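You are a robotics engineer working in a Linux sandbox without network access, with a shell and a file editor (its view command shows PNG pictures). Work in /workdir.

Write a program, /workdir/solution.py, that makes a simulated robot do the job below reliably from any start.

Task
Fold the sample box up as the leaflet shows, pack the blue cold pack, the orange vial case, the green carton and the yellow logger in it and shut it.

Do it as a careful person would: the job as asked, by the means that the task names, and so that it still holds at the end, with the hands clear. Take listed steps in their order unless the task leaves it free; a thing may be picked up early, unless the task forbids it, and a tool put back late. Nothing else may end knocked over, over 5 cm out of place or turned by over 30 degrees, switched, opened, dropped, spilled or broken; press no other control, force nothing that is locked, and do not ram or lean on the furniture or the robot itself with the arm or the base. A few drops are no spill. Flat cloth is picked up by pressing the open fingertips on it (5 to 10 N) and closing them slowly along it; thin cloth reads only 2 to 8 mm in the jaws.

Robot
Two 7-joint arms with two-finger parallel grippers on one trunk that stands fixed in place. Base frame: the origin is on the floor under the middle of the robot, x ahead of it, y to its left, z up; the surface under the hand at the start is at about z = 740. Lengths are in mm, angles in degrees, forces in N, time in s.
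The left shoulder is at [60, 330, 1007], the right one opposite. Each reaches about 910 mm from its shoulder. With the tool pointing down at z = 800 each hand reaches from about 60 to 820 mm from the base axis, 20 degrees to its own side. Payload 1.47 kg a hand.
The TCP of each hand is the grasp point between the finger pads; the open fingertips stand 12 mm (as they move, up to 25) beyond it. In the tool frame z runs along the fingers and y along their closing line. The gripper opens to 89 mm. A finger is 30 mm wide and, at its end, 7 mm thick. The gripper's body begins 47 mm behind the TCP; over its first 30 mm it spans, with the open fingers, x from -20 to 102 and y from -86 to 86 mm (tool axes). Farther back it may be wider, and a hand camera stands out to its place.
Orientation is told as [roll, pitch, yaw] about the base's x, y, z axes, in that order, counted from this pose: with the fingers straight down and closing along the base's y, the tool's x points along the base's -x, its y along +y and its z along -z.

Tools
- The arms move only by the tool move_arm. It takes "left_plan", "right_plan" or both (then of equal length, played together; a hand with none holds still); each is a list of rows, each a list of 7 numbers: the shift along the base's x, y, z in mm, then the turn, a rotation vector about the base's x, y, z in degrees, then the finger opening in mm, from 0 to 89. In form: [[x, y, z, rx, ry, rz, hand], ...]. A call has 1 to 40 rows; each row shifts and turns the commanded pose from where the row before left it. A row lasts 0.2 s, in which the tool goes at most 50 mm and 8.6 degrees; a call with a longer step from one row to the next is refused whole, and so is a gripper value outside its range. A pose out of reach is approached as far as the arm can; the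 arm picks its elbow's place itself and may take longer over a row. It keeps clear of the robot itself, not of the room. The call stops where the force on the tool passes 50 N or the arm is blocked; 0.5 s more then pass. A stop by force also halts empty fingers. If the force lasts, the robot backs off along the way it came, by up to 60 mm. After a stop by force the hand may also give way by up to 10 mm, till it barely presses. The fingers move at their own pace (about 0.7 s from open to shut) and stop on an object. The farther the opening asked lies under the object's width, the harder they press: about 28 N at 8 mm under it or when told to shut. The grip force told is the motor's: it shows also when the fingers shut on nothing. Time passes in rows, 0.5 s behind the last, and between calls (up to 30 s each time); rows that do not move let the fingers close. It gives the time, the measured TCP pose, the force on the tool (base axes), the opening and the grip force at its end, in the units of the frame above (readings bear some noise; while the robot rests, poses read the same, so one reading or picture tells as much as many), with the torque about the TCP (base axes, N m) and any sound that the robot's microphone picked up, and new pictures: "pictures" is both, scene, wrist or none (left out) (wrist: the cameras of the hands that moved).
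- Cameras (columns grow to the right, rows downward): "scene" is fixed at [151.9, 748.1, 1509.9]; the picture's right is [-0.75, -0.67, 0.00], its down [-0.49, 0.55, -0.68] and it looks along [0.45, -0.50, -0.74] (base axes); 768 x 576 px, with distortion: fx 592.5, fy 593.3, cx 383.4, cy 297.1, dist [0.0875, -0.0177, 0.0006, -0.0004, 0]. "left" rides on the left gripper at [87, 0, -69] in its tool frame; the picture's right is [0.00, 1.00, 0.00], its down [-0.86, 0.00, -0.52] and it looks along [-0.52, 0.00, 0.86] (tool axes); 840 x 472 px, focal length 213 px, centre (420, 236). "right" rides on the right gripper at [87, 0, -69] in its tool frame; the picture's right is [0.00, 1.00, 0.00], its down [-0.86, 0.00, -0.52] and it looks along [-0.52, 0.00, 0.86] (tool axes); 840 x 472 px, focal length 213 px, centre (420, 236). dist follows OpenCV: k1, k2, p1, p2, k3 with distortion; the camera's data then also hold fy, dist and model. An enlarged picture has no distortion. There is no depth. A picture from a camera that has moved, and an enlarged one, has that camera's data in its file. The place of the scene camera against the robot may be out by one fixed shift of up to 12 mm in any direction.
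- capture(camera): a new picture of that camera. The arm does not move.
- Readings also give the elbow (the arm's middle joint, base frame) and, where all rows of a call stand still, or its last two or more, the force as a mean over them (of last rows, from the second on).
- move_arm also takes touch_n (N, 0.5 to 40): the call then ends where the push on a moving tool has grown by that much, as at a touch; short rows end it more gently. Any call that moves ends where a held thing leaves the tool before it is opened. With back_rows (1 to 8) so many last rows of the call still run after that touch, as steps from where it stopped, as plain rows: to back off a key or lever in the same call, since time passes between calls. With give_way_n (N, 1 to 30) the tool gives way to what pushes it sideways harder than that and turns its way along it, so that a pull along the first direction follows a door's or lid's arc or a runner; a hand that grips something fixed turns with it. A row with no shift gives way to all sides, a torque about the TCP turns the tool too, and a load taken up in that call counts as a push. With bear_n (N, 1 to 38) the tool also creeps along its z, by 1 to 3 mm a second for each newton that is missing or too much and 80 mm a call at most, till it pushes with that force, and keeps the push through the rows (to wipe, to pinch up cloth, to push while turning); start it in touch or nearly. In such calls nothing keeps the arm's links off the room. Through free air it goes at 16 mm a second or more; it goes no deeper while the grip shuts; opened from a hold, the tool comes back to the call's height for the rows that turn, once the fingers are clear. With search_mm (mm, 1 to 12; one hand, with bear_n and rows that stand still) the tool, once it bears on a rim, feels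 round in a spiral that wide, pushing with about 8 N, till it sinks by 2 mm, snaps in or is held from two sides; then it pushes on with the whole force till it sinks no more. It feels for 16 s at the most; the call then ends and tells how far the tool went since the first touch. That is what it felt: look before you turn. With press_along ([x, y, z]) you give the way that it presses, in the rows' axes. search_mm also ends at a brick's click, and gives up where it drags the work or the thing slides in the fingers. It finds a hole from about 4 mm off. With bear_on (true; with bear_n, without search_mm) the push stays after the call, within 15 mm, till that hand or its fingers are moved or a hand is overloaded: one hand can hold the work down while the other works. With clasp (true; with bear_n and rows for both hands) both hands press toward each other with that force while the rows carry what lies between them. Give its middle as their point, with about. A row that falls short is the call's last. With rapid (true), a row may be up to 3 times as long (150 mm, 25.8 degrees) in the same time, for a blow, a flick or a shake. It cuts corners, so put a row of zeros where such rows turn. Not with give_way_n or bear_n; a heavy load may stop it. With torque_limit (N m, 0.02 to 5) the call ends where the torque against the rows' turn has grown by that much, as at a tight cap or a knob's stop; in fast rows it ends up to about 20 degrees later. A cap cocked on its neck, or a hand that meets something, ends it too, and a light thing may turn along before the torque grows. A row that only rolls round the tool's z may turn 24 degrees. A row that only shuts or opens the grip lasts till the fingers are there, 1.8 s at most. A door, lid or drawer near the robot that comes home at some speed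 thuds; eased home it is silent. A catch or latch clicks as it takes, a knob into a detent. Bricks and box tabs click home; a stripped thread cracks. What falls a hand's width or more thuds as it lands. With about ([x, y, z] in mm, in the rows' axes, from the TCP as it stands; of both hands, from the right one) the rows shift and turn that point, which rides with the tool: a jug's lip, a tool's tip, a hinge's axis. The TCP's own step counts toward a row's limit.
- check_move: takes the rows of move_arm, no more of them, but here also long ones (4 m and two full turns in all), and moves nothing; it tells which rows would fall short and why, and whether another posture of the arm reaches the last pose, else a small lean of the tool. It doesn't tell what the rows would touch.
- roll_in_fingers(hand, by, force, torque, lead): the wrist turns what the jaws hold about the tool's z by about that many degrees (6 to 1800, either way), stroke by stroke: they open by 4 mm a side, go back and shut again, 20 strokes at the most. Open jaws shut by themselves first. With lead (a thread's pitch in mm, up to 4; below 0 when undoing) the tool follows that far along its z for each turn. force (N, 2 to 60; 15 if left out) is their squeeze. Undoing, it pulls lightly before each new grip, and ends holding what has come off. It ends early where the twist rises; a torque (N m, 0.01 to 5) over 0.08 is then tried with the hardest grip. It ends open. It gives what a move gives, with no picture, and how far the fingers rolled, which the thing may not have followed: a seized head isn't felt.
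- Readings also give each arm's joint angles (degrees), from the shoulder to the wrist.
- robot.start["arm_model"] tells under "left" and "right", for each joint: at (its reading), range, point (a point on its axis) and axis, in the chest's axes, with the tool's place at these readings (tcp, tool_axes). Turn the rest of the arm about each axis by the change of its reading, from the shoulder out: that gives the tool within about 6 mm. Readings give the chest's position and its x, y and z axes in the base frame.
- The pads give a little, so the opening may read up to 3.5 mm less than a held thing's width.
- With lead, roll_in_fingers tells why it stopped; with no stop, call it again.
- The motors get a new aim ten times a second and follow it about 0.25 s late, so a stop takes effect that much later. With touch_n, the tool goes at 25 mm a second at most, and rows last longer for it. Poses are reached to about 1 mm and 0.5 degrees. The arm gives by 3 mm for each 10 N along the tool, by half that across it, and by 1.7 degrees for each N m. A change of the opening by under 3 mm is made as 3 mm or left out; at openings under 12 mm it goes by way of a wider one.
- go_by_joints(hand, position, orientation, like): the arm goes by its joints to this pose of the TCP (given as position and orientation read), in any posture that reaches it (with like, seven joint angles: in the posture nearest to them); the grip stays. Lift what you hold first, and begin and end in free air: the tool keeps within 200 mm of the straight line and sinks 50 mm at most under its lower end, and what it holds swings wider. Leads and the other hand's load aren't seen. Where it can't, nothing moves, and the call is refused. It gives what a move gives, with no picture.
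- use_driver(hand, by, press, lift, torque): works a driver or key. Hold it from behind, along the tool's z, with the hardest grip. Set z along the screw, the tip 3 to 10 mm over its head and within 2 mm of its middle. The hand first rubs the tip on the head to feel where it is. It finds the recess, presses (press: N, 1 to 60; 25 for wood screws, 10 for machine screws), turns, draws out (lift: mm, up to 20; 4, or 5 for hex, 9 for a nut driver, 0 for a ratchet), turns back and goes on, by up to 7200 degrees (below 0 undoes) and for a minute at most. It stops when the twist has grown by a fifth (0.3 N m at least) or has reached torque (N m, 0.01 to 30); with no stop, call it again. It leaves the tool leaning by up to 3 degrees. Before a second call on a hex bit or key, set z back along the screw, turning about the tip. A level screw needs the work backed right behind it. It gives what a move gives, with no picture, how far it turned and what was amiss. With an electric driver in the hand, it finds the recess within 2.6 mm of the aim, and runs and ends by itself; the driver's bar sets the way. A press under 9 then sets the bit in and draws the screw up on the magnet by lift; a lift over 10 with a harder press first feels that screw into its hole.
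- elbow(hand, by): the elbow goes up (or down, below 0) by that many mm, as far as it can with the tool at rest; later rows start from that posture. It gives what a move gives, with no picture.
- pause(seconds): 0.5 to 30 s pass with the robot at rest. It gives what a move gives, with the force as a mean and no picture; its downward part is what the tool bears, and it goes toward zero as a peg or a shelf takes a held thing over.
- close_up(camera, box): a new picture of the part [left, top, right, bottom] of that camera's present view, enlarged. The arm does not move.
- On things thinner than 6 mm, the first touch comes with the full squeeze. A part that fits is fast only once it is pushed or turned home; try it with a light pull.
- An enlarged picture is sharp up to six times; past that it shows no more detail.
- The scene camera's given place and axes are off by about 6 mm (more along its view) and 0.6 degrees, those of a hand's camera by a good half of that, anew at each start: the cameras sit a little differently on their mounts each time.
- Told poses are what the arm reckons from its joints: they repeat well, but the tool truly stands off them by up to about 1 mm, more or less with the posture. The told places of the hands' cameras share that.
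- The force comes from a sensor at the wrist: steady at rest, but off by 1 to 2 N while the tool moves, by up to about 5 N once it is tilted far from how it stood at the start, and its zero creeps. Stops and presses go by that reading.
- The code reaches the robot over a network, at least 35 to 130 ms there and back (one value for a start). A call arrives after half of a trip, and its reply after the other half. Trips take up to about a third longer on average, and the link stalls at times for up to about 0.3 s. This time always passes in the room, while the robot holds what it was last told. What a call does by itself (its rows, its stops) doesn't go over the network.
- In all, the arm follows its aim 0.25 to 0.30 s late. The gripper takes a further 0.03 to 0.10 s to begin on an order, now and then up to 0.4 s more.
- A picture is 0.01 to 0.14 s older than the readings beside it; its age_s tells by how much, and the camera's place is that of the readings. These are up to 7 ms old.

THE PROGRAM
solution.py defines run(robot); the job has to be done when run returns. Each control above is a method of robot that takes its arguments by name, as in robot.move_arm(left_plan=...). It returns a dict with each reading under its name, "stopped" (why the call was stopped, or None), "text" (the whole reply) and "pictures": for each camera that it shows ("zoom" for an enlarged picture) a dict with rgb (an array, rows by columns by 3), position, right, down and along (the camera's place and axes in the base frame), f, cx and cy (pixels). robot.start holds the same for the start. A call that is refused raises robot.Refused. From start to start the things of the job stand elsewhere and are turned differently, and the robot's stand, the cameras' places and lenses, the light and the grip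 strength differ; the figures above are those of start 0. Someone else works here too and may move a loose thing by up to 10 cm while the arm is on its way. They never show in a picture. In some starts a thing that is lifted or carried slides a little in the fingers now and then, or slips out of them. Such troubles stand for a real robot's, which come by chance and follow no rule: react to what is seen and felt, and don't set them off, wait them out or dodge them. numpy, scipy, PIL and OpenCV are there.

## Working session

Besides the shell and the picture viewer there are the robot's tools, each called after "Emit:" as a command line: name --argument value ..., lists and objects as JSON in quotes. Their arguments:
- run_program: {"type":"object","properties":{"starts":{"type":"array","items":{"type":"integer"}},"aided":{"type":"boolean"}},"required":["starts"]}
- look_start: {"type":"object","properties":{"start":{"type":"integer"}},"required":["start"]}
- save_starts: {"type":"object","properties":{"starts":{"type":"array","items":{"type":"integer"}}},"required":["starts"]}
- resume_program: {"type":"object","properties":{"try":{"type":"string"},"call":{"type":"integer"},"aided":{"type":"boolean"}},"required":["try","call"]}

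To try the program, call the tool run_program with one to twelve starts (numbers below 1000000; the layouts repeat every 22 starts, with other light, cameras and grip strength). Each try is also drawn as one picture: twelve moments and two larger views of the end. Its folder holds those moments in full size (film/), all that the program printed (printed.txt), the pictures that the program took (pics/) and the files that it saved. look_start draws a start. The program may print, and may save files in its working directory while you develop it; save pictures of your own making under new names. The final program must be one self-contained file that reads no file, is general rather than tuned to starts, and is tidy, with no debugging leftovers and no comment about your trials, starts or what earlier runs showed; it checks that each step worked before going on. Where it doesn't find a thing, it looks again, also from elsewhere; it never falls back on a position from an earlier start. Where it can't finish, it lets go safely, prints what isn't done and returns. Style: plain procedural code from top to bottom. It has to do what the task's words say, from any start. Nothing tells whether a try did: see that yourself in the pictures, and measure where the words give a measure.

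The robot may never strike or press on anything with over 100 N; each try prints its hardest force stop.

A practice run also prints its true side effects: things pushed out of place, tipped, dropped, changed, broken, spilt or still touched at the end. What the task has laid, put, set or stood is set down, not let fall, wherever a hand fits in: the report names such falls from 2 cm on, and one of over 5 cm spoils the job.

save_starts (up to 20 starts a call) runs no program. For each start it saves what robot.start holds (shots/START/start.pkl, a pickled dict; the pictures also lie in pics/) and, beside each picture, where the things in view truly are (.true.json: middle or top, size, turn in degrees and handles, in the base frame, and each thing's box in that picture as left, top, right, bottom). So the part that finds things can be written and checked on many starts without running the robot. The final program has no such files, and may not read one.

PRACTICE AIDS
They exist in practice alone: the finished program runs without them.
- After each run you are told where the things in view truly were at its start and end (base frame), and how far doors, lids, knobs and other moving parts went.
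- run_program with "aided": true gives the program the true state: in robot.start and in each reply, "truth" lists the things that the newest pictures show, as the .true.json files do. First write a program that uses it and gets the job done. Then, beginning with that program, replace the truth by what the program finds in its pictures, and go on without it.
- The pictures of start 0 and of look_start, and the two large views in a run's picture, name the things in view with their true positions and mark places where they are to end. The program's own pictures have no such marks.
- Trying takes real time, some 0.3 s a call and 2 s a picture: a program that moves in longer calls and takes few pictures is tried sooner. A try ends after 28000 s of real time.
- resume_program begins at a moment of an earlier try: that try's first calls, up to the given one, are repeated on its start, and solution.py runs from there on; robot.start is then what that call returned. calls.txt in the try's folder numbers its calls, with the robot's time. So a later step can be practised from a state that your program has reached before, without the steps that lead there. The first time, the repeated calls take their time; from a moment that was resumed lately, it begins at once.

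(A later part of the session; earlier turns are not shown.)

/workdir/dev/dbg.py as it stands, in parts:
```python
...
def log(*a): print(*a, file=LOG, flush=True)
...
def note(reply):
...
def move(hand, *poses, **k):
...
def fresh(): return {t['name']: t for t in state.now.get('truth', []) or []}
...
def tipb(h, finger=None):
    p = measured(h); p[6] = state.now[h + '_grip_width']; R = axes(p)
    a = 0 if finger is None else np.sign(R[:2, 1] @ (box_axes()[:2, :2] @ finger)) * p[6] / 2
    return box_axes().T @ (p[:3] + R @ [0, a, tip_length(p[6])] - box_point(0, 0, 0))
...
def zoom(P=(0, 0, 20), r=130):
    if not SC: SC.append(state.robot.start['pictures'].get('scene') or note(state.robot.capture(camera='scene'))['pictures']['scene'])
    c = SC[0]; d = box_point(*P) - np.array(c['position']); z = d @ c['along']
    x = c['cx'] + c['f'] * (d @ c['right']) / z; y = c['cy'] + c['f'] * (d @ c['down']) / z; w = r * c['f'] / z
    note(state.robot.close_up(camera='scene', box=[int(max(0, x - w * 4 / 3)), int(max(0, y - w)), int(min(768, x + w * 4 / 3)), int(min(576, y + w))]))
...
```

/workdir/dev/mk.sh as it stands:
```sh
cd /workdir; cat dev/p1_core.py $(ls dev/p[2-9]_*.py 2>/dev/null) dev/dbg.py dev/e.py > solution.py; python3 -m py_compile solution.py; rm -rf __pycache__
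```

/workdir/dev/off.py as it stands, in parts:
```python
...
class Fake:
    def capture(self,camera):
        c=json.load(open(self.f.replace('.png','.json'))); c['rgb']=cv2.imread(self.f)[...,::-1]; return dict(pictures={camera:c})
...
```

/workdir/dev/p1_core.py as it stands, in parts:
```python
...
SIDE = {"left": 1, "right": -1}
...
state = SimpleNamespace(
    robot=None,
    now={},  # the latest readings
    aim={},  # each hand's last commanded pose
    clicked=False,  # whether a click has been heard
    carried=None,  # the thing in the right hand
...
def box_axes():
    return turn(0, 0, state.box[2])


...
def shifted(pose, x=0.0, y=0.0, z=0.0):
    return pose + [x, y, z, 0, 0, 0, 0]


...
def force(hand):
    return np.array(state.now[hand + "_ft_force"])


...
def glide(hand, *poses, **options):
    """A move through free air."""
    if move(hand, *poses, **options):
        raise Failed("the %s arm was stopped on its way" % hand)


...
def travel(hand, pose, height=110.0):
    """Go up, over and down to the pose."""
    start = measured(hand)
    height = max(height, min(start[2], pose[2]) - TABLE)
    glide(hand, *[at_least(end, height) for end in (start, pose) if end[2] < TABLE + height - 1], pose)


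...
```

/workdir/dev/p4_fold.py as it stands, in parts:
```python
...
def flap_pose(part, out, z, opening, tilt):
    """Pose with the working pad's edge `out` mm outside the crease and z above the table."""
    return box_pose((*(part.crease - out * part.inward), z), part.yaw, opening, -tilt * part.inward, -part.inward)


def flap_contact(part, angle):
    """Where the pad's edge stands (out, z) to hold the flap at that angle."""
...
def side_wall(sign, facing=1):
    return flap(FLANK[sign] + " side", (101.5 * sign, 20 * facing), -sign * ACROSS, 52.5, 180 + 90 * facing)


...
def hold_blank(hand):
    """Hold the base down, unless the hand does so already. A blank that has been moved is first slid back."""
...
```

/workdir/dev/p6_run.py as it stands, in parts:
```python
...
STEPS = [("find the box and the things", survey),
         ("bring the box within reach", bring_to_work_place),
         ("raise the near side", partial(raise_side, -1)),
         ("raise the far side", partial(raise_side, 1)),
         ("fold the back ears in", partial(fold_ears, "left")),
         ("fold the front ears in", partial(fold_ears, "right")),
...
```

```bash
cd /workdir && ls runs | tail -12; cat dev/dbg.py; cat dev/e.py; grep -n "" runs/093*start30*/log.txt | sed -n 1,140p | cut -c1-220
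```

```text
088_start138
088_start30
088_start62
088_start7
089_start138
090_start138
091_start138
092_start138
093_start138
093_start30
093_start62
093_start7


# ================================================================ DEV ONLY
import json, pickle, time, traceback, sys
np.set_printoptions(precision=1, suppress=True, linewidth=200)
LOG = open('log.txt', 'w')
def log(*a): print(*a, file=LOG, flush=True)
TR = {}
NC = [0]
SAVED = open('looks.pkl', 'wb')
STATES = open('states.pkl', 'wb')
_note = note
def note(reply):
    NC[0] += 1
    for t in reply.get('truth', []) or []: TR[t['name']] = t
    for l in reply.get('text', '').split('\n'):
        if any(w in l.lower() for w in ('click', 'thud', 'sound', 'crack')): log('    SOUND', NC[0] - 1, l[:100])
    st = reply.get('stopped')
    if st and 'changed' not in st: log('    STOP', NC[0] - 1, st[:140])
    extra = [l for l in reply.get('text', '').split('\n') if not re.match(r'(left|right|chest)[_ ](pos|ori|ft_|tor|grip|fing|joint|elbow|axes|mean|still)|t: |taken|stop|heard|$', l)]
    if extra and NC[0] > 1 and 'stopped' in reply and not st: log('    TEXT', NC[0] - 1, ' | '.join(extra)[:200])
    return _note(reply)
_move = move
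def move(hand, *poses, **k):
    far = max([stretch(hand, p) for p in poses], default=0)
    if far > 716: log(f'    FAR {NC[0]} {hand} {far:.0f}', [x.name for x in traceback.extract_stack()[-4:-1]])
    r = _move(hand, *poses, **k)
    f = sys._getframe(1); on = f.f_code.co_name == 'press_on' and f.f_locals['by'] == 2.5
    if on: f = f.f_back
    if f.f_code.co_name == 'pry' and k.get('still') == 3 and (k.get('step') is None or len(poses) > 1 or on):
        L = f.f_locals; part = L['part']; t = tipb(hand, -part.inward); F = L['free'] - force(hand)
        log(f"    pry{L['attempt']} {short(part.name)} #{NC[0]-1} out{(part.crease - t[:2]) @ part.inward:.1f} z{t[2]:.1f} push{F @ L['inward']:.1f} up{F[2]:.1f}", [f"{x['now']:.0f}" for n, x in fresh().items() if n == tname(part.name)])
    if VERBOSE and (k.get('bear_on') or f.f_code.co_name == 'pry' and k.get('still') == 3):
        h = hand if k.get('bear_on') else OTHER[hand]
        log(f"      {f.f_code.co_name} holder tip{tipb(h)} F{box_axes().T @ force(h)} g{state.now[h + '_grip_width']:.0f}")
    return r
VERBOSE = False
def short(n): return n.replace('sample box ', '').replace('left ', 'N').replace('right ', 'F').replace('near ', 'N').replace('far ', 'F').replace('back ', 'b').replace('front ', 'f').replace('lid ', '').replace(' wall', '').replace('side', 'S').replace('wing', 'W').replace('ear', 'E').replace('wall', '')
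def tname(n): return 'sample box ' + n.replace('near ', 'left ').replace('far ', 'right ').replace('wing', 'lid wing').replace('flap', 'lid flap')
def fresh(): return {t['name']: t for t in state.now.get('truth', []) or []}
def tbox():
    b = TR['sample box']; yaw = b['yaw']
    ax = [t['axis'] for n, t in fresh().items() if n.endswith(('back wall', 'front wall', 'left side', 'right side'))]
    if ax: yaw += np.mean([wrap(heading(a) - yaw, 90) for a in ax]) * 0.7
    return np.array([*b['centre'][:2], yaw])
def tipb(h, finger=None):
    p = measured(h); p[6] = state.now[h + '_grip_width']; R = axes(p)
    a = 0 if finger is None else np.sign(R[:2, 1] @ (box_axes()[:2, :2] @ finger)) * p[6] / 2
    return box_axes().T @ (p[:3] + R @ [0, a, tip_length(p[6])] - box_point(0, 0, 0))
def angles(): return ' '.join(f"{short(n)}{t['now']:.0f}" for n, t in sorted(TR.items()) if 'now' in t and abs(t['now']) > 0.6)
def show(tag, h=None, finger=None, J=False):
    s = ''
    if h: s = f"{h[0]} tip{tipb(h, finger)} F{box_axes().T @ force(h)} g{state.now[h+'_grip_width']:.0f}" + (str(np.array(state.now[h + '_joint angles']).round().astype(int)) if J else '')
    log(f"#{NC[0]-1} t{state.now['t']:.0f}", tag, s, angles())
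def snap(cam): return take_view(cam)
_take_view = take_view
def take_view(hand):
    v = _take_view(hand)
    pickle.dump(dict(call=NC[0] - 1, hand=hand, truth=fresh(), box=state.box, folds=dict(state.folds), loose=set(state.loose), mount=dict(state.mount), top=state.top, aim={h: a.copy() for h, a in state.aim.items()}, things=[(t.at, t.packed) for t in THINGS]), SAVED); SAVED.flush()
    return v
_box_agrees = box_agrees; LASTBAD = [0]
def box_agrees(view, box, folds, gaps):
    ok = _box_agrees(view, box, folds, gaps)
    if state.box is not None and not (not ok and LASTBAD[0] == NC[0]):
        if not ok: LASTBAD[0] = NC[0]
        e = ''
        if 'sample box' in fresh():
            d = box - tbox(); d[2] = wrap(d[2]); e = f"err{d}"
        e += ' ' + ' '.join(f"{short(n)}{folds[n]:.0f}" + (f"/{fresh()[tname(n)]['now']:.0f}" if tname(n) in fresh() else '') for n in sorted(state.loose))
        log(f"  look#{NC[0]-1} {view.hand[0]} {'ok' if ok else 'BAD'} n{np.sum(abs(gaps) < 1.5)}/{len(gaps)} a{np.round(misfit(view, box, folds)).astype(int)} {e}")
    return ok
def tr_item(item, at):
    t = fresh().get(item.name)
    if t is None: return ''
    e = '' if at is None else f"err{np.r_[at[:2] - t['centre'][:2], wrap(at[2] - t['yaw'] - 90 * (item.name[0] == 'y'), 180), at[3] + 740 - t['centre'][2]]}"
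    return e + f" true uv{in_box(np.array(t['centre'])).round()} z{t['foot_top_z'][0] - 740:.0f}..{t['foot_top_z'][1] - 740:.0f} tilt{t['tilt']}"
_sight = sight
def sight(view, item):
    at = _sight(view, item)
    if state.folds.get('front wall') or at is None or view.eye[2] < TABLE + 215:
        log(f"  sight#{NC[0]-1} {item.name[0]}", at if at is None else at[:3], tr_item(item, at))
    return at
_best = best_fit; FITS = []
def best_fit(fits, most):
    FITS[:] = [round(f[0], 1) for f in fits]; return _best(fits, most)
_study = study
def study(item, spot):
    at = _study(item, spot)
    log(f"  study#{NC[0]-1} {item.name[0]}", at if at is None else np.r_[in_box(at), at[2:]].round(), np.array(FITS), tr_item(item, at))
    return at
_take = take
def take(item, pose, width):
    if not is_flat(item) or abs(pose[6] - width - 13) > .1 or width != item.size[1] or clearance(item, pose) < 8:
        log(f"  take#{NC[0]-1} {item.name[0]} w{width:.0f} g{pose[6]:.0f} uv{in_box(pose)} tipz{pose[2] - 740 - tip_length(width):.0f} yaw{pose[3]:.0f} lean{pose[4:6]} clear{clearance(item, pose):.1f}")
    return _take(item, pose, width)
SC = []
def zoom(P=(0, 0, 20), r=130):
    if not SC: SC.append(state.robot.start['pictures'].get('scene') or note(state.robot.capture(camera='scene'))['pictures']['scene'])
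    c = SC[0]; d = box_point(*P) - np.array(c['position']); z = d @ c['along']
    x = c['cx'] + c['f'] * (d @ c['right']) / z; y = c['cy'] + c['f'] * (d @ c['down']) / z; w = r * c['f'] / z
    note(state.robot.close_up(camera='scene', box=[int(max(0, x - w * 4 / 3)), int(max(0, y - w)), int(min(768, x + w * 4 / 3)), int(min(576, y + w))]))
def traced(name, hand=None):
    f = globals()[name]
    def g(*a, **k):
        r = f(*a, **k)
        h = hand or next((x for x in a if isinstance(x, str) and x in SIDE), None)
        show(name + ' ' + ' '.join(short(x.name) for x in a if hasattr(x, 'name')), h)
        return r
    globals()[name] = g
for _n in ('push_up', 'hold'): traced(_n)
for _n in ('roll_inner_wall',): traced(_n, 'right')
_holds = holds
def holds(item):
    w, f = state.now['right_grip_width'], state.now['right_finger_force']; t = tipb('right')
    ok = _holds(item)
    if not ok: log(f"  LOST {item.name[0]} #{NC[0]-1} in {sys._getframe(1).f_code.co_name} w{w:.1f} f{f:.1f} tip{t}")
    return ok
_slide = slide_in_fingers
def slide_in_fingers(item):
    r = _slide(item); t = fresh().get(item.name)
    log(f"  slid {item.name[0]} {r:.1f}", t and f"true{(t['centre'][:2] - measured('right')[:2]) @ axes(measured('right'))[:2, 0]:.1f} z{t['foot_top_z'][0] - 740:.0f} tilt{t['tilt']}")
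    return r
_well = lies_well
def lies_well(item):
    ok = _well(item)
    log(f"  {'well' if ok else 'ASKEW'} {item.name[0]} off{in_box(item.at) - item.place} yaw{wrap(item.at[2] - state.box[2], 180):.1f}")
    return ok
def stepped(i, name, f):
    def g():
        keep = {k: v for k, v in vars(state).items() if k not in ('robot', 'now', 'carried')}
        pickle.dump(dict(step=i, call=NC[0] - 1, state=keep, things=[(t.at, t.packed) for t in THINGS], TR=TR), STATES); STATES.flush()
        t0 = time.time()
        try: f()
        except Exception as e:
            log('FAILED', ' < '.join(f"{x.name}:{x.lineno}" for x in traceback.extract_tb(e.__traceback__)[::-1] if x.name != 'g'), e); raise
        log(f"#{NC[0]-1} t{state.now['t']:.0f} == {i} box{state.box}", angles() if i in (3, 5, 10, 11, 13) else '')
    return g
_recover = recover
def recover():
    try: _recover()
    except Exception as e:
        log('RECOVER FAILED', e); raise
    log(f"#{NC[0]-1} t{state.now['t']:.0f} RECOVERED box{state.box}", {short(n): round(state.folds[n]) for n in sorted(state.loose)}, angles())
STEPS[:] = [(n, stepped(i, n, f)) for i, (n, f) in enumerate(STEPS)]
_run = run
def run(robot):
    if robot.start['t'] < 1: return _run(robot)
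    import os
    here = pickle.loads(bytes.fromhex(RESUME))
    vars(state).update(here['state']); TR.update(here['TR']); NC[0] = here['call']
    for t, (at, packed) in zip(THINGS, here['things']): t.at, t.packed = at if at is None or len(at) == 6 else lying_flat(t, at, at[2]), packed
    del STEPS[:here['step']]
    _run(robot)
1:#16 t38 == 0 box[478.9 212.1  36.2] 
2:  look#18 r ok n201/211 a[0 0] err[ 2.6 -0.4  0.2] 
3:#21 t48 hold  r tip[ -1.3 -50.3   8.8] F[-9.8 -0.4 28.6] g0 
4:  look#23 l ok n238/251 a[0 0] err[-0.6 -0.3  0.2] 
5:    pry0 NS #26 out50.6 z0.3 push6.5 up-3.3 ['-0']
6:    pry0 NS #30 out31.9 z31.1 push14.5 up-5.4 ['35']
7:#33 t71 push_up NS l tip[-87.9  19.5  39.9] F[-3.8 -0.4  0.3] g30 NS84
8:  look#40 l ok n226/240 a[0 0] err[0.1 0.9 0.3] NS51/50
9:#40 t82 == 1 box[545.1 237.9   1. ] 
10:  look#42 r ok n259/266 a[0 0] err[ 1.9 -0.2  0.3] NS50/50
11:#45 t91 hold  r tip[  0.3 -50.4   9. ] F[-7.1 -5.  26. ] g0 NS50
12:    STOP 48 stopped in row 26 (right hand): the force on the tool passed its limit at 50 N (the readings are from after the stop); the commanded pose is
13:FAILED move:196 < move:1524 < glide:212 < push_up:1057 < set_fold:1071 < raise_side:1148 the right hand was knocked off the box
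14:  look#56 l ok n226/240 a[0 0] err[0.2 0.8 0.1] NS69/68
15:#57 t114 RECOVERED box[549.2 238.8  -1.7] {'NS': 69} NbE-1 NfE-1 NS68
16:  look#59 r ok n259/266 a[0 0] err[ 2.2 -1.2  0.1] NS68/68
17:#62 t123 hold  r tip[  0.7 -49.9   9.2] F[-7.  -4.8 26.3] g0 NbE-1 NfE-1 NS68
18:    STOP 65 stopped in row 27 (right hand): the force on the tool passed its limit at 50 N (the readings are from after the stop); the commanded pose is
19:FAILED move:196 < move:1524 < glide:212 < push_up:1057 < set_fold:1071 < raise_side:1148 the right hand was knocked off the box
20:  look#73 l ok n220/237 a[0 0] err[0.5 0.7 0.1] NS75/74
21:#74 t151 RECOVERED box[552.5 239.7  -3.9] {'NS': 75} NbE-1 NfE-1 NS74
22:  look#76 r ok n243/253 a[0 0] err[ 2.8 -0.8  0. ] NS74/74
23:#79 t159 hold  r tip[  0.9 -49.7   9.1] F[-6.4 -5.7 26.2] g0 NbE-1 NfE-1 NS74
24:#82 t170 push_up NS l tip[-52.3  20.1  22.7] F[-12.    1.2  16.9] g33 NbE-41 NfE-41 NS151
25:  look#86 l ok n203/220 a[0 0] err[ 0.6 -0.2  0.3] NbE-40/-39 NfE-20/-39 NS95/94
26:#86 t185 == 2 box[554.6 239.8  -4.1] 
27:  look#88 l ok n285/301 a[0 0] err[ 0.8 -0.8  0.4] NbE-39 NfE-40/-39 NS96/94
28:    pry0 FS #91 out51.5 z2.2 push6.4 up0.2 ['2']
29:    pry0 FS #94 out34.4 z37.3 push8.7 up-3.3 ['44']
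30:#97 t209 push_up FS l tip[58.6 20.5 22.3] F[ 7.  -0.5 14.1] g32 NbE-39 NfE-39 NS94 FbE-21 FfE-22 FS145
31:  look#101 l ok n223/234 a[0 0] err[ 0.7 -0.3  0.1] FbE-30/-30 FfE-24/-30 FS92/92 NbE-39/-39 NfE-40/-39 NS95/94
32:#101 t224 == 3 box[552.7 240.7  -3.2] NbE-39 NfE-39 NS94 FbE-30 FfE-30 FS92
33:  look#103 l ok n285/304 a[0 0] err[0.6 0.  0.1] FbE-30/-30 FfE-28/-30 FS92/92 NbE-39/-39 NfE-41/-39 NS95/94
34:  look#110 l ok n254/280 a[0 0] err[1.  0.3 0.2] FbE90/91 FfE-30/-30 FS88/88 NbE-40/-39 NfE-41/-39 NS95/94
35:  look#117 l ok n230/268 a[0 0] err[0.7 0.6 0. ] FbE89/91 FfE-28/-30 FS89/88 NbE90/91 NfE-40/-39 NS91/90
36:#117 t258 == 4 box[553.7 241.6  -3.3] 
37:  look#120 l ok n279/318 a[0 0] err[0.9 1.2 0.3] FfE-29/-30 FS89/88 NfE-38 NS91/90
38:#123 t270 hold  l tip[ 0.7 57.8  4.7] F[-12.7  -0.9  34.3] g0 NbE91 NfE-39 NS90 FbE91 FfE-30 FS88
39:  look#125 r ok n245/249 a[0 0] err[ 1.1 -0.4  0.3] FfE-29 FS89/88 NfE-38/-39 NS91/90
40:    FAR 126 right 764 ['sweep_ear', 'travel', 'glide']
41:    FAR 127 right 758 ['fold_ears', 'sweep_ear', 'glide']
42:  look#132 r ok n220/238 a[0 0] err[ 1.2 -1.2  0.2] FfE90/92 FS90/89 NfE-39 NS91/90
43:  look#139 r ok n199/233 a[0 0] err[ 1.2 -0.6  0.1] FfE89/92 FS90/89 NfE94/91 NS90/89
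44:#139 t304 == 5 box[556.2 236.4  -3.9] NbE91 NfE91 NS89 FbE91 FfE92 FS89
45:  look#141 r ok n171/211 a[0 0] err[1.4 0.5 0.3] FS89/89 NS92/89
46:    pry0 f #144 out111.0 z1.1 push10.0 up-6.4 ['-0']
47:    pry0 f #148 out64.4 z66.9 push0.1 up0.2 ['-0']
48:  look#151 r ok n157/210 a[0 0] err[2.  0.1 0.2] FS89/89 f4/-0 NS92/89
49:    pry1 f #154 out110.2 z0.9 push7.5 up-6.7 ['-0']
50:    pry1 f #157 out66.3 z65.3 push2.9 up-0.6 ['22']
51:#160 t344 push_up f r tip[ -0.9 -65.7 100.1] F[-0.3 -1.4  1.3] g30 f74 inner10 NbE91 NfE91 NS89 FbE91 FfE92 FS89  top27
52:  look#164 r ok n201/244 a[0 0] err[ 2.1 -0.1  0.1] FS89/89 f40/41 NS91/89  top23/16
53:#164 t358 == 6 box[559.1 239.9  -3.2] 
54:    STOP 169 stopped in row 2 (right hand): the held thing left the tool; the commanded pose is now the measured one
55:    STOP 171 stopped in row 3 (right hand): the held thing left the tool; the commanded pose is now the measured one
56:    STOP 174 stopped in row 3 (right hand): the held thing left the tool; the commanded pose is now the measured one
57:    STOP 179 stopped in row 5 (right hand): the held thing left the tool; the commanded pose is now the measured one
58:#182 t389 roll_inner_wall f r tip[  0.2 -78.    8.3] F[-0.2 -0.   0.2] g22 f90 inner103 NbE91 NfE90 NS90 FbE91 FfE90 FS90  top76
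59:    SOUND 185 heard: click, click
60:    FAR 194 right 762 ['look_at_tray', 'travel', 'glide']
61:  look#195 r ok n282/329 a[0 0] err[ 2.4  0.6 -0.1] 
62:#195 t409 == 7 box[555.4 238.6  -3.4] 
```

```bash
cd /workdir && grep -l "hand): the force" runs/0[6-9]*/log.txt | head -30; grep -H "hand): the force" runs/0[6-9]*/log.txt | cut -c1-150; cat dev/res.py; cat dev/x.py; sed -n 44,52p runs/093_start30/calls.txt | cut -c1-400
```

```text
runs/084_start138/log.txt
runs/085_start138/log.txt
runs/088_start138/log.txt
runs/089_start138/log.txt
runs/091_start138/log.txt
runs/093_start30/log.txt
runs/084_start138/log.txt:    STOP 204 stopped in row 1 (right hand): the force on the tool passed its limit at 90 N (the readings are from after the 
runs/085_start138/log.txt:    STOP 205 stopped in row 2 (right hand): the force on the tool passed its limit at 90 N (the readings are from after the 
runs/085_start138/log.txt:stopped in row 2 (right hand): the force on the tool passed its limit at 90 N (the readings are from after the stop); the co
runs/088_start138/log.txt:    STOP 231 stopped in row 4 (right hand): the force on the tool passed its limit at 117 N (the readings are from after the
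runs/089_start138/log.txt:    STOP 205 stopped in row 1 (right hand): the force on the tool passed its limit at 90 N (the readings are from after the 
runs/091_start138/log.txt:    STOP 235 stopped in row 2 (right hand): the force on the tool passed its limit at 87 N (the readings are from after the 
runs/093_start30/log.txt:    STOP 48 stopped in row 26 (right hand): the force on the tool passed its limit at 50 N (the readings are from after the s
runs/093_start30/log.txt:    STOP 65 stopped in row 27 (right hand): the force on the tool passed its limit at 50 N (the readings are from after the s
# python3 dev/res.py RUN STEP [LOOKCALL]: build a solution.py that resumes at that step (or, at a look, runs experiment() of dev/x.py, then the steps after STEP)
import sys,glob,pickle,subprocess,zlib
d=sorted(glob.glob(f'/workdir/runs/{sys.argv[1]}*'))[-1]; f=open(d+'/states.pkl','rb')
while True:
    h=pickle.load(f)
    if h['step']==int(sys.argv[2]): break
extra=''
if len(sys.argv)>3 and sys.argv[3]!='x':
    f=open(d+'/looks.pkl','rb')
    while True:
        l=pickle.load(f)
        if l['call']==int(sys.argv[3]): break
    h['state'].update({k:l[k] for k in('box','folds','loose','mount','aim') if k in l}); h['things']=l.get('things',h['things']); h['call']=l['call']; h['TR'].update(l['truth'])
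if len(sys.argv)>3:
    extra=open('/workdir/dev/x.py').read()+f"\nSTEPS[{h['step']}] = ('experiment', stepped({h['step']}, 'experiment', experiment))\n"
subprocess.run(['sh','/workdir/dev/mk.sh'])
s=open('/workdir/solution.py').read().replace("bytes.fromhex(RESUME)","__import__('zlib').decompress(bytes.fromhex(%r))"%zlib.compress(pickle.dumps(h)).hex())
open('/workdir/solution.py','w').write(s+extra); print(d.split('/')[-1],'call',h['call'])
def where(tag):
    note(state.robot.capture(camera='left')); t = fresh().get('sample box') or TR['sample box']
    log(tag, 't', state.now['t'], t['centre'], t['yaw'], 'R', measured('right')[:6], force('right'))
def experiment():
    where('start')
    rise('right', 60)
    hold('right', holder('right', 0, 168, lean=12))
    where('held')
    here = measured('left')
    try:
        for _ in range(16):
            move('left', *[shifted(here, x=40, y=30), shifted(here, x=-40, y=30)] * 6, here, step=30); where('moved')
    except Failed as e:
        where(str(e))
    note(state.robot.capture(camera='scene'))
    STEPS.clear()
44 89.2 s move_arm
45 90.6 s move_arm
46 92.2 s move_arm
47 93.4 s move_arm
48 99.1 s move_arm
49 100.1 s move_arm
50 101.5 s move_arm
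51 102.5 s move_arm
52 104.1 s move_arm
```

```bash
cd /workdir && cat > dev/x.py <<'EOF'
def experiment():
    hold_blank('right')
    part = side_wall(-1)
    hand = 'left'
    angles = np.linspace(10, 163, 27)
    way = [flap_pose(part, *flap_contact(part, a), 60 if a < 70 else 30, 5) for a in angles]
    outside = flap_pose(part, part.length + 8, 30, 60, 5)
    travel(hand, outside, height=105)
    glide(hand, outside, shifted(outside, z=-28.5), *way[:15], still=2)
    try:
        for a, pose in list(zip(angles, way))[15:]:
            move(hand, pose, loaded=True, still=2)
            note(state.robot.capture(camera='left'))
            t = fresh().get('sample box')
            log(f"a{a:.0f} L{tipb('left', -part.inward)} F{box_axes().T @ force('left')} R{tipb('right')} F{box_axes().T @ force('right')}", angles_(), t and (t['centre'], t.get('tilt')))
    except Failed as e:
        log(e)
    zoom((0, 0, 20), 150)
    STEPS.clear()
angles_ = angles
EOF
python3 dev/res.py 093_start30 2 x
```

```text
093_start30 call 40
```

Emit:
resume_program --try "093_start30" --call 40 --aided true

```text
start 30: the program ran to its end; ended at 112 s after 33 calls; force stops 0; side effects: sendout is still touched; sendout left side is still touched; picture: runs/094_start30/film.png
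truly, at the start (base frame, mm): sample box middle [478.0, 212.0, 741.0], turned 36.0 degrees; blue cold pack middle [482.0, -88.0, 750.0], turned 39.0 degrees; sample box inside top [477.0, 214.0, 743.0], turned 36.0 degrees; orange vial case middle [522.0, -257.0, 751.0], turned -25.0 degrees; green carton middle [400.0, -224.0, 751.0], turned 0.0 degrees; yellow logger middle [579.0, -121.0, 749.0], turned -95.0 degrees; sample box left side middle [375.0, 137.0, 741.0], turned to 0.0 degrees (shut 90.0, open 0.0); sample box front wall middle [542.0, 125.0, 741.0], turned to -0.0 degrees (shut 90.0, open 0.0); sample box left front ear middle [438.0, 50.0, 741.0], turned to -0.0 degrees (shut 90.0, open 0.0); sample box back wall middle [415.0, 300.0, 741.0], turned to -0.0 degrees (shut 90.0, open 0.0); sample box left back ear middle [311.0, 224.0, 741.0], turned to 0.0 degrees (shut 90.0, open 0.0); sample box wall top middle [560.0, 101.0, 741.0], turned to -0.0 degrees (shut 90.0, open 0.0); sample box inner wall middle [577.0, 77.0, 741.0], turned to -0.0 degrees (shut 90.0, open 0.0); sample box right side middle [582.0, 288.0, 741.0], turned to 0.0 degrees (shut 90.0, open 0.0); sample box right front ear middle [645.0, 201.0, 741.0], turned to -0.0 degrees (shut 90.0, open 0.0); sample box right back ear middle [519.0, 375.0, 741.0], turned to 0.0 degrees (shut 90.0, open 0.0)
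truly, at the end (base frame, mm): sample box middle [546.0, 238.0, 741.0], turned 1.0 degrees; blue cold pack middle [482.0, -88.0, 750.0], turned 39.0 degrees; sample box inside top [546.0, 240.0, 743.0], turned 1.0 degrees; orange vial case middle [522.0, -257.0, 751.0], turned -25.0 degrees; green carton middle [400.0, -224.0, 751.0], turned 0.0 degrees; sample box left side middle [469.0, 237.0, 752.0], turned to 157.0 degrees (shut 90.0, open 0.0); sample box front wall middle [547.0, 130.0, 742.0], turned to 0.0 degrees (shut 90.0, open 0.0); sample box left back ear middle [457.0, 328.0, 776.0], turned to -64.2 degrees (shut 90.0, open 0.0); sample box wall top middle [548.0, 100.0, 742.0], turned to -0.0 degrees (shut 90.0, open 0.0); sample box left front ear middle [460.0, 146.0, 776.0], turned to -64.3 degrees (shut 90.0, open 0.0); sample box inner wall middle [548.0, 71.0, 742.0], turned to -0.0 degrees (shut 90.0, open 0.0); sample box back wall middle [545.0, 346.0, 741.0], turned to 0.0 degrees (shut 90.0, open 0.0); sample box right front ear middle [675.0, 132.0, 742.0], turned to 0.2 degrees (shut 90.0, open 0.0); sample box right side middle [674.0, 240.0, 742.0], turned to 0.3 degrees (shut 90.0, open 0.0); sample box lid middle [543.0, 449.0, 742.0], turned to -0.0 degrees (shut 90.0, open 0.0); sample box right back ear middle [673.0, 347.0, 742.0], turned to 0.1 degrees (shut 90.0, open 0.0)
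truly, parts that move: sample box left side turns from 90 (shut) to 0 (open) degrees: 0 at the start, 0 to 157 on the way, 157 at the end; sample box front wall turns from 90 (shut) to 0 (open) degrees: -0 at the start, -0 to 0.2 on the way, 0 at the end; sample box left front ear turns from 90 (shut) to 0 (open) degrees: -0 at the start, -64.3 to -0 on the way, -64.3 at the end; sample box back wall turns from 90 (shut) to 0 (open) degrees: -0 at the start, -0 to -0 on the way, 0 at the end; sample box left back ear turns from 90 (shut) to 0 (open) degrees: 0 at the start, -64.2 to 0 on the way, -64.2 at the end; sample box wall top turns from 90 (shut) to 0 (open) degrees: -0 at the start, -0 to -0 on the way, -0 at the end; sample box inner wall turns from 90 (shut) to 0 (open) degrees: -0 at the start, -0 to -0 on the way, -0 at the end; sample box right side turns from 90 (shut) to 0 (open) degrees: 0 at the start, 0 to 0.3 on the way, 0.3 at the end
The box is folded, packed and shut.
```

```bash
cd /workdir && cat runs/094_start30/log.txt | cut -c1-220; ls runs/094_start30/pics | tail -3
```

```text
  look#42 r ok n261/263 a[0 0] err[ 2.  -0.7  0.3] NS50/50
#45 t90 hold  r tip[  0.2 -50.4   8.9] F[-7.  -4.9 25.8] g0 NS50
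a98 L[-99.7  20.3  38.2] F[-3.3 -0.3 -1.4] R[  0.5 -50.2   8.9] F[-7.1 -5.3 32.3] NS97 ([545.0, 238.0, 741.0], 0)
a104 L[-96.2  20.2  37.8] F[-4.1  0.2 -0.1] R[  0.5 -50.2   9. ] F[-7.1 -5.1 32.3] NS102 ([545.0, 238.0, 741.0], 0)
a110 L[-92.3  20.4  37. ] F[-4.   0.2 -0.4] R[  0.6 -50.2   9. ] F[-7.  -5.  32.1] NS108 ([545.0, 238.0, 741.0], 0)
a116 L[-88.7  20.4  35.9] F[-4.   0.4  0.4] R[  0.6 -50.2   9.1] F[-6.9 -5.  32.2] NS114 ([545.0, 238.0, 741.0], 0)
a122 L[-84.6  20.3  34. ] F[-4.1  0.4  0.4] R[  0.6 -50.2   9.1] F[-6.9 -5.  32.1] NS121 ([545.0, 238.0, 741.0], 0)
a128 L[-81.   20.5  32. ] F[-3.6 -0.   0.6] R[  0.7 -50.1   9.1] F[-6.8 -4.9 32. ] NS127 ([545.0, 238.0, 741.0], 0)
a134 L[-77.6  20.2  29.8] F[-4.2 -0.   1. ] R[  0.7 -50.1   9.1] F[-6.8 -4.8 31.7] NS133 ([546.0, 238.0, 741.0], 0)
a139 L[-76.2  20.3  28.2] F[-5.9  0.5  3.4] R[  0.7 -50.1   9.1] F[-6.5 -4.6 31.9] NbE-4 NfE-4 NS137 ([546.0, 238.0, 741.0], 0)
a145 L[-74.1  20.4  26.3] F[-7.4  0.6  6. ] R[  0.8 -50.1   9.1] F[-6.4 -4.5 31.6] NbE-12 NfE-12 NS141 ([546.0, 238.0, 741.0], 0)
a151 L[-72.3  20.2  24.5] F[-8.8  1.1  8.7] R[  0.9 -49.9   8.9] F[-7.8 -6.  33.1] NbE-21 NfE-21 NS144 ([546.0, 238.0, 741.0], 0)
a157 L[-70.8  20.4  22.4] F[-10.    2.   12.3] R[  1.  -49.9   8.9] F[-7.5 -5.7 33.1] NbE-31 NfE-31 NS148 ([546.0, 238.0, 741.0], 0)
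a163 L[-68.4  20.5  18.3] F[-9.1  1.2 10.2] R[  1.1 -49.9   8.9] F[-7.7 -5.9 33.2] NbE-60 NfE-60 NS156 ([546.0, 238.0, 741.0], 0)
    TEXT 73 3.32 times; it has an f, cx and cy of its own
#73 t112 == 2 box[547.  236.3   1. ] 
091_scene.png
092_zoom.json
092_zoom.png
```

```bash
cd /workdir && cat > dev/x.py <<'EOF'
def experiment():
    hold_blank('right')
    part = side_wall(-1)
    hand = 'left'
    for n in (27, 27, 27):
        aa = np.linspace(10, 163, n)
        way = [flap_pose(part, *flap_contact(part, a), 60 if a < 70 else 30, 5) for a in aa]
        outside = flap_pose(part, part.length + 8, 30, 60, 5)
        travel(hand, outside, height=105)
        glide(hand, outside, still=2)
        try:
            glide(hand, shifted(outside, z=-28.5), *way, still=2)
        except Failed as e:
            log(e); log(state.now['text'][:1500])
            break
        note(state.robot.capture(camera='left'))
        t = fresh().get('sample box')
        log(f"L{tipb('left', -part.inward)} F{box_axes().T @ force('left')} R{tipb('right')} F{box_axes().T @ force('right')}", angles(), t and (t['centre'], t.get('tilt')))
        glide(hand, *way[14:][::-2], shifted(way[14], z=60), loaded=True)
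    zoom((0, 0, 20), 150)
    STEPS.clear()
EOF
python3 dev/res.py 093_start30 2 x
```

```text
093_start30 call 40
```

Emit:
resume_program --try "093_start30" --call 40 --aided true

```text
start 30: the program ran to its end; ended at 126 s after 22 calls; force stops 0; side effects: sendout is still touched; picture: runs/095_start30/film.png
truly, at the start (base frame, mm): sample box middle [478.0, 212.0, 741.0], turned 36.0 degrees; blue cold pack middle [482.0, -88.0, 750.0], turned 39.0 degrees; sample box inside top [477.0, 214.0, 743.0], turned 36.0 degrees; orange vial case middle [522.0, -257.0, 751.0], turned -25.0 degrees; green carton middle [400.0, -224.0, 751.0], turned 0.0 degrees; yellow logger middle [579.0, -121.0, 749.0], turned -95.0 degrees; sample box left side middle [375.0, 137.0, 741.0], turned to 0.0 degrees (shut 90.0, open 0.0); sample box front wall middle [542.0, 125.0, 741.0], turned to -0.0 degrees (shut 90.0, open 0.0); sample box left front ear middle [438.0, 50.0, 741.0], turned to -0.0 degrees (shut 90.0, open 0.0); sample box back wall middle [415.0, 300.0, 741.0], turned to -0.0 degrees (shut 90.0, open 0.0); sample box left back ear middle [311.0, 224.0, 741.0], turned to 0.0 degrees (shut 90.0, open 0.0); sample box wall top middle [560.0, 101.0, 741.0], turned to -0.0 degrees (shut 90.0, open 0.0); sample box inner wall middle [577.0, 77.0, 741.0], turned to -0.0 degrees (shut 90.0, open 0.0); sample box right side middle [582.0, 288.0, 741.0], turned to 0.0 degrees (shut 90.0, open 0.0); sample box right front ear middle [645.0, 201.0, 741.0], turned to -0.0 degrees (shut 90.0, open 0.0); sample box right back ear middle [519.0, 375.0, 741.0], turned to 0.0 degrees (shut 90.0, open 0.0)
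truly, at the end (base frame, mm): sample box middle [547.0, 239.0, 741.0], turned 1.0 degrees; blue cold pack middle [482.0, -88.0, 750.0], turned 39.0 degrees; sample box inside top [547.0, 240.0, 743.0], turned 1.0 degrees; orange vial case middle [522.0, -257.0, 751.0], turned -25.0 degrees; green carton middle [400.0, -224.0, 751.0], turned 0.0 degrees; sample box front wall middle [548.0, 131.0, 742.0], turned to 0.0 degrees (shut 90.0, open 0.0); sample box wall top middle [549.0, 101.0, 742.0], turned to -0.0 degrees (shut 90.0, open 0.0); sample box left side middle [444.0, 238.0, 768.0], turned to 87.7 degrees (shut 90.0, open 0.0); sample box inner wall middle [549.0, 71.0, 742.0], turned to -0.0 degrees (shut 90.0, open 0.0); sample box left front ear middle [430.0, 134.0, 767.0], turned to -31.4 degrees (shut 90.0, open 0.0); sample box left back ear middle [428.0, 341.0, 767.0], turned to -31.3 degrees (shut 90.0, open 0.0); sample box right front ear middle [676.0, 133.0, 742.0], turned to 0.2 degrees (shut 90.0, open 0.0); sample box right side middle [675.0, 240.0, 742.0], turned to 0.3 degrees (shut 90.0, open 0.0); sample box back wall middle [546.0, 347.0, 742.0], turned to 0.0 degrees (shut 90.0, open 0.0); sample box right back ear middle [674.0, 348.0, 742.0], turned to 0.1 degrees (shut 90.0, open 0.0); sample box left lid wing middle [427.0, 452.0, 742.0], turned to 0.0 degrees (shut 90.0, open 0.0)
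truly, parts that move: sample box left side turns from 90 (shut) to 0 (open) degrees: 0 at the start, 0 to 157 on the way, 87.7 at the end; sample box front wall turns from 90 (shut) to 0 (open) degrees: -0 at the start, -0 to 0.1 on the way, 0 at the end; sample box left front ear turns from 90 (shut) to 0 (open) degrees: -0 at the start, -64.9 to -0 on the way, -31.4 at the end; sample box back wall turns from 90 (shut) to 0 (open) degrees: -0 at the start, -0 to -0 on the way, 0 at the end; sample box left back ear turns from 90 (shut) to 0 (open) degrees: 0 at the start, -64.8 to 0 on the way, -31.3 at the end; sample box wall top turns from 90 (shut) to 0 (open) degrees: -0 at the start, -0 to -0 on the way, -0 at the end; sample box inner wall turns from 90 (shut) to 0 (open) degrees: -0 at the start, -0 to -0 on the way, -0 at the end; sample box right side turns from 90 (shut) to 0 (open) degrees: 0 at the start, 0 to 0.3 on the way, 0.3 at the end
The box is folded, packed and shut.
```

```bash
cd /workdir && cat runs/095_start30/log.txt | cut -c1-260; ls runs/095_start30/pics | tail -3
```

```text
  look#42 r ok n261/264 a[0 0] err[ 2.  -0.5  0.3] NS49/50
#45 t90 hold  r tip[ -0.2 -50.6   8.9] F[-7.1 -5.1 26.2] g0 NS50
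L[-69.   20.4  21.5] F[-12.4   2.1  17.2] R[  0.9 -50.1   9.1] F[-6.4 -5.2 32.5] NbE-38 NfE-38 NS150 ([546.0, 238.0, 741.0], 0)
L[-66.4  20.2  18.4] F[-7.   0.1 10.9] R[  1.2 -49.9   9.1] F[-6.2 -4.8 32.3] NbE-60 NfE-60 NS156 ([547.0, 239.0, 741.0], 0)
L[-66.1  20.4  17.7] F[-4.9  1.3  8.7] R[  1.4 -49.8   9.1] F[-5.7 -4.5 32. ] NbE-65 NfE-65 NS157 ([547.0, 239.0, 741.0], 0)
    TEXT 62 3.32 times; it has an f, cx and cy of its own
#62 t126 == 2 box[547.  236.5   1. ] 
081_scene.png
082_zoom.json
082_zoom.png
```

```bash
cd /workdir && cat > dev/x.py <<'EOF'
def experiment():
    log(state.robot.start['text'][:2500])
    for h in SIDE: log(h, tipb(h), box_axes().T @ force(h), state.now[h + '_torque'])
    note(state.robot.capture(camera='left'))
    log(angles(), fresh().get('sample box'))
    zoom((0, 0, 60), 170)
    STEPS.clear()
EOF
python3 dev/res.py 093_start30 2 x
```

```text
093_start30 call 40
```

Emit:
resume_program --try "093_start30" --call 48 --aided true

```text
start 30: the program ran to its end; ended at 99 s after 3 calls; force stops 1, the hardest at 50 N; side effects: sendout is still touched; sendout left side is still touched; picture: runs/096_start30/film.png
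truly, at the start (base frame, mm): sample box middle [478.0, 212.0, 741.0], turned 36.0 degrees; blue cold pack middle [482.0, -88.0, 750.0], turned 39.0 degrees; sample box inside top [477.0, 214.0, 743.0], turned 36.0 degrees; orange vial case middle [522.0, -257.0, 751.0], turned -25.0 degrees; green carton middle [400.0, -224.0, 751.0], turned 0.0 degrees; yellow logger middle [579.0, -121.0, 749.0], turned -95.0 degrees; sample box left side middle [375.0, 137.0, 741.0], turned to 0.0 degrees (shut 90.0, open 0.0); sample box front wall middle [542.0, 125.0, 741.0], turned to -0.0 degrees (shut 90.0, open 0.0); sample box left front ear middle [438.0, 50.0, 741.0], turned to -0.0 degrees (shut 90.0, open 0.0); sample box back wall middle [415.0, 300.0, 741.0], turned to -0.0 degrees (shut 90.0, open 0.0); sample box left back ear middle [311.0, 224.0, 741.0], turned to 0.0 degrees (shut 90.0, open 0.0); sample box wall top middle [560.0, 101.0, 741.0], turned to -0.0 degrees (shut 90.0, open 0.0); sample box inner wall middle [577.0, 77.0, 741.0], turned to -0.0 degrees (shut 90.0, open 0.0); sample box right side middle [582.0, 288.0, 741.0], turned to 0.0 degrees (shut 90.0, open 0.0); sample box right front ear middle [645.0, 201.0, 741.0], turned to -0.0 degrees (shut 90.0, open 0.0); sample box right back ear middle [519.0, 375.0, 741.0], turned to 0.0 degrees (shut 90.0, open 0.0)
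truly, at the end (base frame, mm): sample box middle [549.0, 238.0, 741.0], turned 0.0 degrees; blue cold pack middle [482.0, -88.0, 750.0], turned 39.0 degrees; sample box inside top [549.0, 240.0, 743.0], turned 0.0 degrees; orange vial case middle [522.0, -257.0, 751.0], turned -25.0 degrees; green carton middle [400.0, -224.0, 751.0], turned 0.0 degrees; sample box left side middle [466.0, 238.0, 761.0], turned to 134.1 degrees (shut 90.0, open 0.0); sample box front wall middle [550.0, 130.0, 742.0], turned to 0.0 degrees (shut 90.0, open 0.0); sample box wall top middle [550.0, 100.0, 742.0], turned to -0.0 degrees (shut 90.0, open 0.0); sample box left front ear middle [466.0, 130.0, 761.0], turned to -1.0 degrees (shut 90.0, open 0.0); sample box left back ear middle [465.0, 345.0, 761.0], turned to -1.0 degrees (shut 90.0, open 0.0); sample box inner wall middle [550.0, 71.0, 742.0], turned to -0.0 degrees (shut 90.0, open 0.0); sample box back wall middle [548.0, 346.0, 741.0], turned to 0.0 degrees (shut 90.0, open 0.0); sample box right front ear middle [678.0, 132.0, 742.0], turned to 0.2 degrees (shut 90.0, open 0.0); sample box right side middle [677.0, 239.0, 742.0], turned to 0.3 degrees (shut 90.0, open 0.0); sample box lid middle [547.0, 449.0, 741.0], turned to -0.0 degrees (shut 90.0, open 0.0); sample box left lid wing middle [430.0, 452.0, 742.0], turned to 0.0 degrees (shut 90.0, open 0.0)
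truly, parts that move: sample box left side turns from 90 (shut) to 0 (open) degrees: 0 at the start, 0 to 134.1 on the way, 134.1 at the end; sample box front wall turns from 90 (shut) to 0 (open) degrees: -0 at the start, -0 to 0.1 on the way, 0 at the end; sample box left front ear turns from 90 (shut) to 0 (open) degrees: -0 at the start, -1 to -0 on the way, -1 at the end; sample box back wall turns from 90 (shut) to 0 (open) degrees: -0 at the start, -0 to -0 on the way, 0 at the end; sample box left back ear turns from 90 (shut) to 0 (open) degrees: 0 at the start, -1 to 0 on the way, -1 at the end; sample box wall top turns from 90 (shut) to 0 (open) degrees: -0 at the start, -0 to -0 on the way, -0 at the end; sample box inner wall turns from 90 (shut) to 0 (open) degrees: -0 at the start, -0 to -0 on the way, -0 at the end; sample box right side turns from 90 (shut) to 0 (open) degrees: 0 at the start, 0 to 0.3 on the way, 0.3 at the end
The box is folded, packed and shut.
```

```bash
cd /workdir && cat runs/096_start30/log.txt | cut -c1-400; ls runs/096_start30/pics | tail -3
```

```text
    STOP 40 stopped in row 26 (right hand): the force on the tool passed its limit at 50 N (the readings are from after the stop); the commanded pose is
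t: 99.1
left_position: [486.2, 256.4, 794.9]
left_orientation: [4.5, 0.3, -89.6]
left_ft_force: [-1.8, 0.4, 2.6]
left_torque: [0.03, 0.0, -0.03]
left_grip_width: 30.0
left_finger_force: 1.0
left_joint angles: [-2.4, 8.7, 12.1, 140.5, -6.5, 26.7, 105.6]
left_elbow: [155.9, 323.1, 1288.9]
right_position: [549.6, 175.3, 772.0]
right_orientation: [-1.2, -26.1, 91.2]
right_ft_force: [-0.6, -1.1, 2.2]
right_torque: [0.0, -0.11, -0.06]
right_grip_width: 0.0
right_finger_force: 19.6
right_joint angles: [42.4, 49.2, 0.1, 83.4, 34.7, 33.5, 104.7]
right_elbow: [249.1, -157.0, 1159.0]
left joints allow a turn about the tool's z of: [320.0, -70.0]
chest position: [-0.1, -0.0, 1007.1]
chest axes: [[1.0, 0.0, 0.0001], [0.0, 1.0, 0.0], [-0.0001, 0.0, 1.0]]
stops so far: 1, the hardest at 50 N
stopped in row 26 (right hand): the force on the tool passed its limit at 50 N (the readings are from after the stop); the commanded pose is now the measured one
left [-56.7  19.6  30.8] [-1.8  0.4  2.6] [0.03, 0.0, -0.03]
right [  3.9 -51.7   9.6] [-0.6 -1.1  2.2] [0.0, -0.11, -0.06]
NbE-1 NfE-1 NS134 {'name': 'sample box', 'centre': [549.0, 238.0, 741.0], 'size': [203.0, 163.0, 3.0], 'yaw': 0.0, 'tilt': 0, 'foot_top_z': [740.0, 743.0]}
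    TEXT 43 2.89 times; it has an f, cx and cy of its own
#43 t99 == 2 box[545.1 237.9   1. ] 
069_scene.png
070_zoom.json
070_zoom.png
```

```bash
cd /workdir && cat dev/redo.py; cat dev/off.py | head -60
```

```text
# python3 dev/re.py RUN call [scanned names]: redo a look offline
exec(open('/workdir/dev/off.py').read())
import sys
L=looks(rundir(sys.argv[1])); l=L[int(sys.argv[2])]; v=load(l); extra=sys.argv[3:]
state.loose=set(state.loose)|set(extra); t=time.time()
box,folds,g=fine_fit([v],*rough_fit(v,[state.box],extra))
print(box,{n:round(float(folds[n])) for n in state.loose},np.sum(abs(g)<1.5),len(g),misfit(v,box,folds),time.time()-t)
print(l['truth']['sample box']['centre'],{n[11:]:round(t['now']) for n,t in l['truth'].items() if abs(t.get('now',0))>1})
cv2.imwrite('/workdir/tmp/a.png',draw(v,box,folds,1))
# offline harness: loads core+vision with a fake robot
import json,glob,time,cv2,numpy as np
np.set_printoptions(precision=1,suppress=True,linewidth=200)
import os; SRC=os.environ.get('SRC','/workdir/dev')
exec(open(SRC+'/p1_core.py').read()+open(SRC+'/p2_vision.py').read())
class Fake:
    def capture(self,camera):
        c=json.load(open(self.f.replace('.png','.json'))); c['rgb']=cv2.imread(self.f)[...,::-1]; return dict(pictures={camera:c})
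state.robot=Fake()
def view_of(f):
    state.robot.f=f; v=take_view('left' if f.endswith('left.png') else 'right'); v.file=f; return v
def truth_of(s):
    T={}
    for f in glob.glob(f'/workdir/shots/{s}/pics/*.true.json'):
        for t in json.load(open(f))['things']: T[t['name']]=t
    return T
def draw(v,box,folds,z=1):
    im=cv2.resize(cv2.imread(v.file),None,fx=z,fy=z,interpolation=cv2.INTER_CUBIC); fr=panel_frames(box,folds)
    for n,(pts,edge,nor) in outline_matches(v,box,folds,3).items():
        for e in edge: cv2.circle(im,tuple(((e+.5)*z-.5).round().astype(int).tolist()),1,(255,0,0),-1)
    for n,p in PANELS.items():
        for a,b in zip(p.outline,np.roll(p.outline,1,0)):
            P=project(v,np.linspace(a,b,int(np.linalg.norm(b-a)/3)+2)@fr[n][0].T+fr[n][1])
            for q in ((P+.5)*z-.5).round():
                if 0<=q[0]<im.shape[1] and 0<=q[1]<im.shape[0]: im[int(q[1]),int(q[0])]=(0,0,255)
    return im
import pickle
def looks(d):
    out=[]; f=open(d+'/looks.pkl','rb')
    while True:
        try: out.append(pickle.load(f))
        except EOFError: break
    files={h:sorted(glob.glob(f'{d}/pics/*_{h}.png'))[1:] for h in SIDE}
    for h in SIDE:
        mine=[l for l in out if l['hand']==h]
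        for l,x in zip(mine,files[h][-len(mine):] if mine else []): l['file']=x
    state.gain={}
    for l in out[:6]: view_of(l['file'])
    return {l['call']:l for l in out}
def load(l):
    state.box,state.folds,state.loose,state.mount,state.top=l['box'],dict(l['folds']),l['loose'],dict(l['mount']),l['top']
    return view_of(l['file'])
def rundir(n): return sorted(glob.glob(f'/workdir/runs/{n}*' if n!='last' else '/workdir/runs/*'))[-1]
```

```bash
cd /workdir && cat > dev/x.py <<'EOF'
def experiment():
    part = side_wall(-1)
    hand = 'left'
    aa = np.linspace(10, 163, 27)
    way = [flap_pose(part, *flap_contact(part, a), 60 if a < 70 else 30, 5) for a in aa]
    outside = flap_pose(part, part.length + 8, 30, 60, 5)
    try:
        glide(hand, shifted(outside, z=-28.5), *way, still=2)
    except Failed as e:
        log(e)
    note(state.robot.capture(camera='left'))
    t = fresh().get('sample box')
    log(f"L{tipb('left', -part.inward)} F{box_axes().T @ force('left')} R{tipb('right')} F{box_axes().T @ force('right')}", angles(), t and (t['centre'], t.get('tilt')))
    STEPS.clear()
EOF
python3 dev/res.py 093_start30 2 56
```

```text
093_start30 call 56
```

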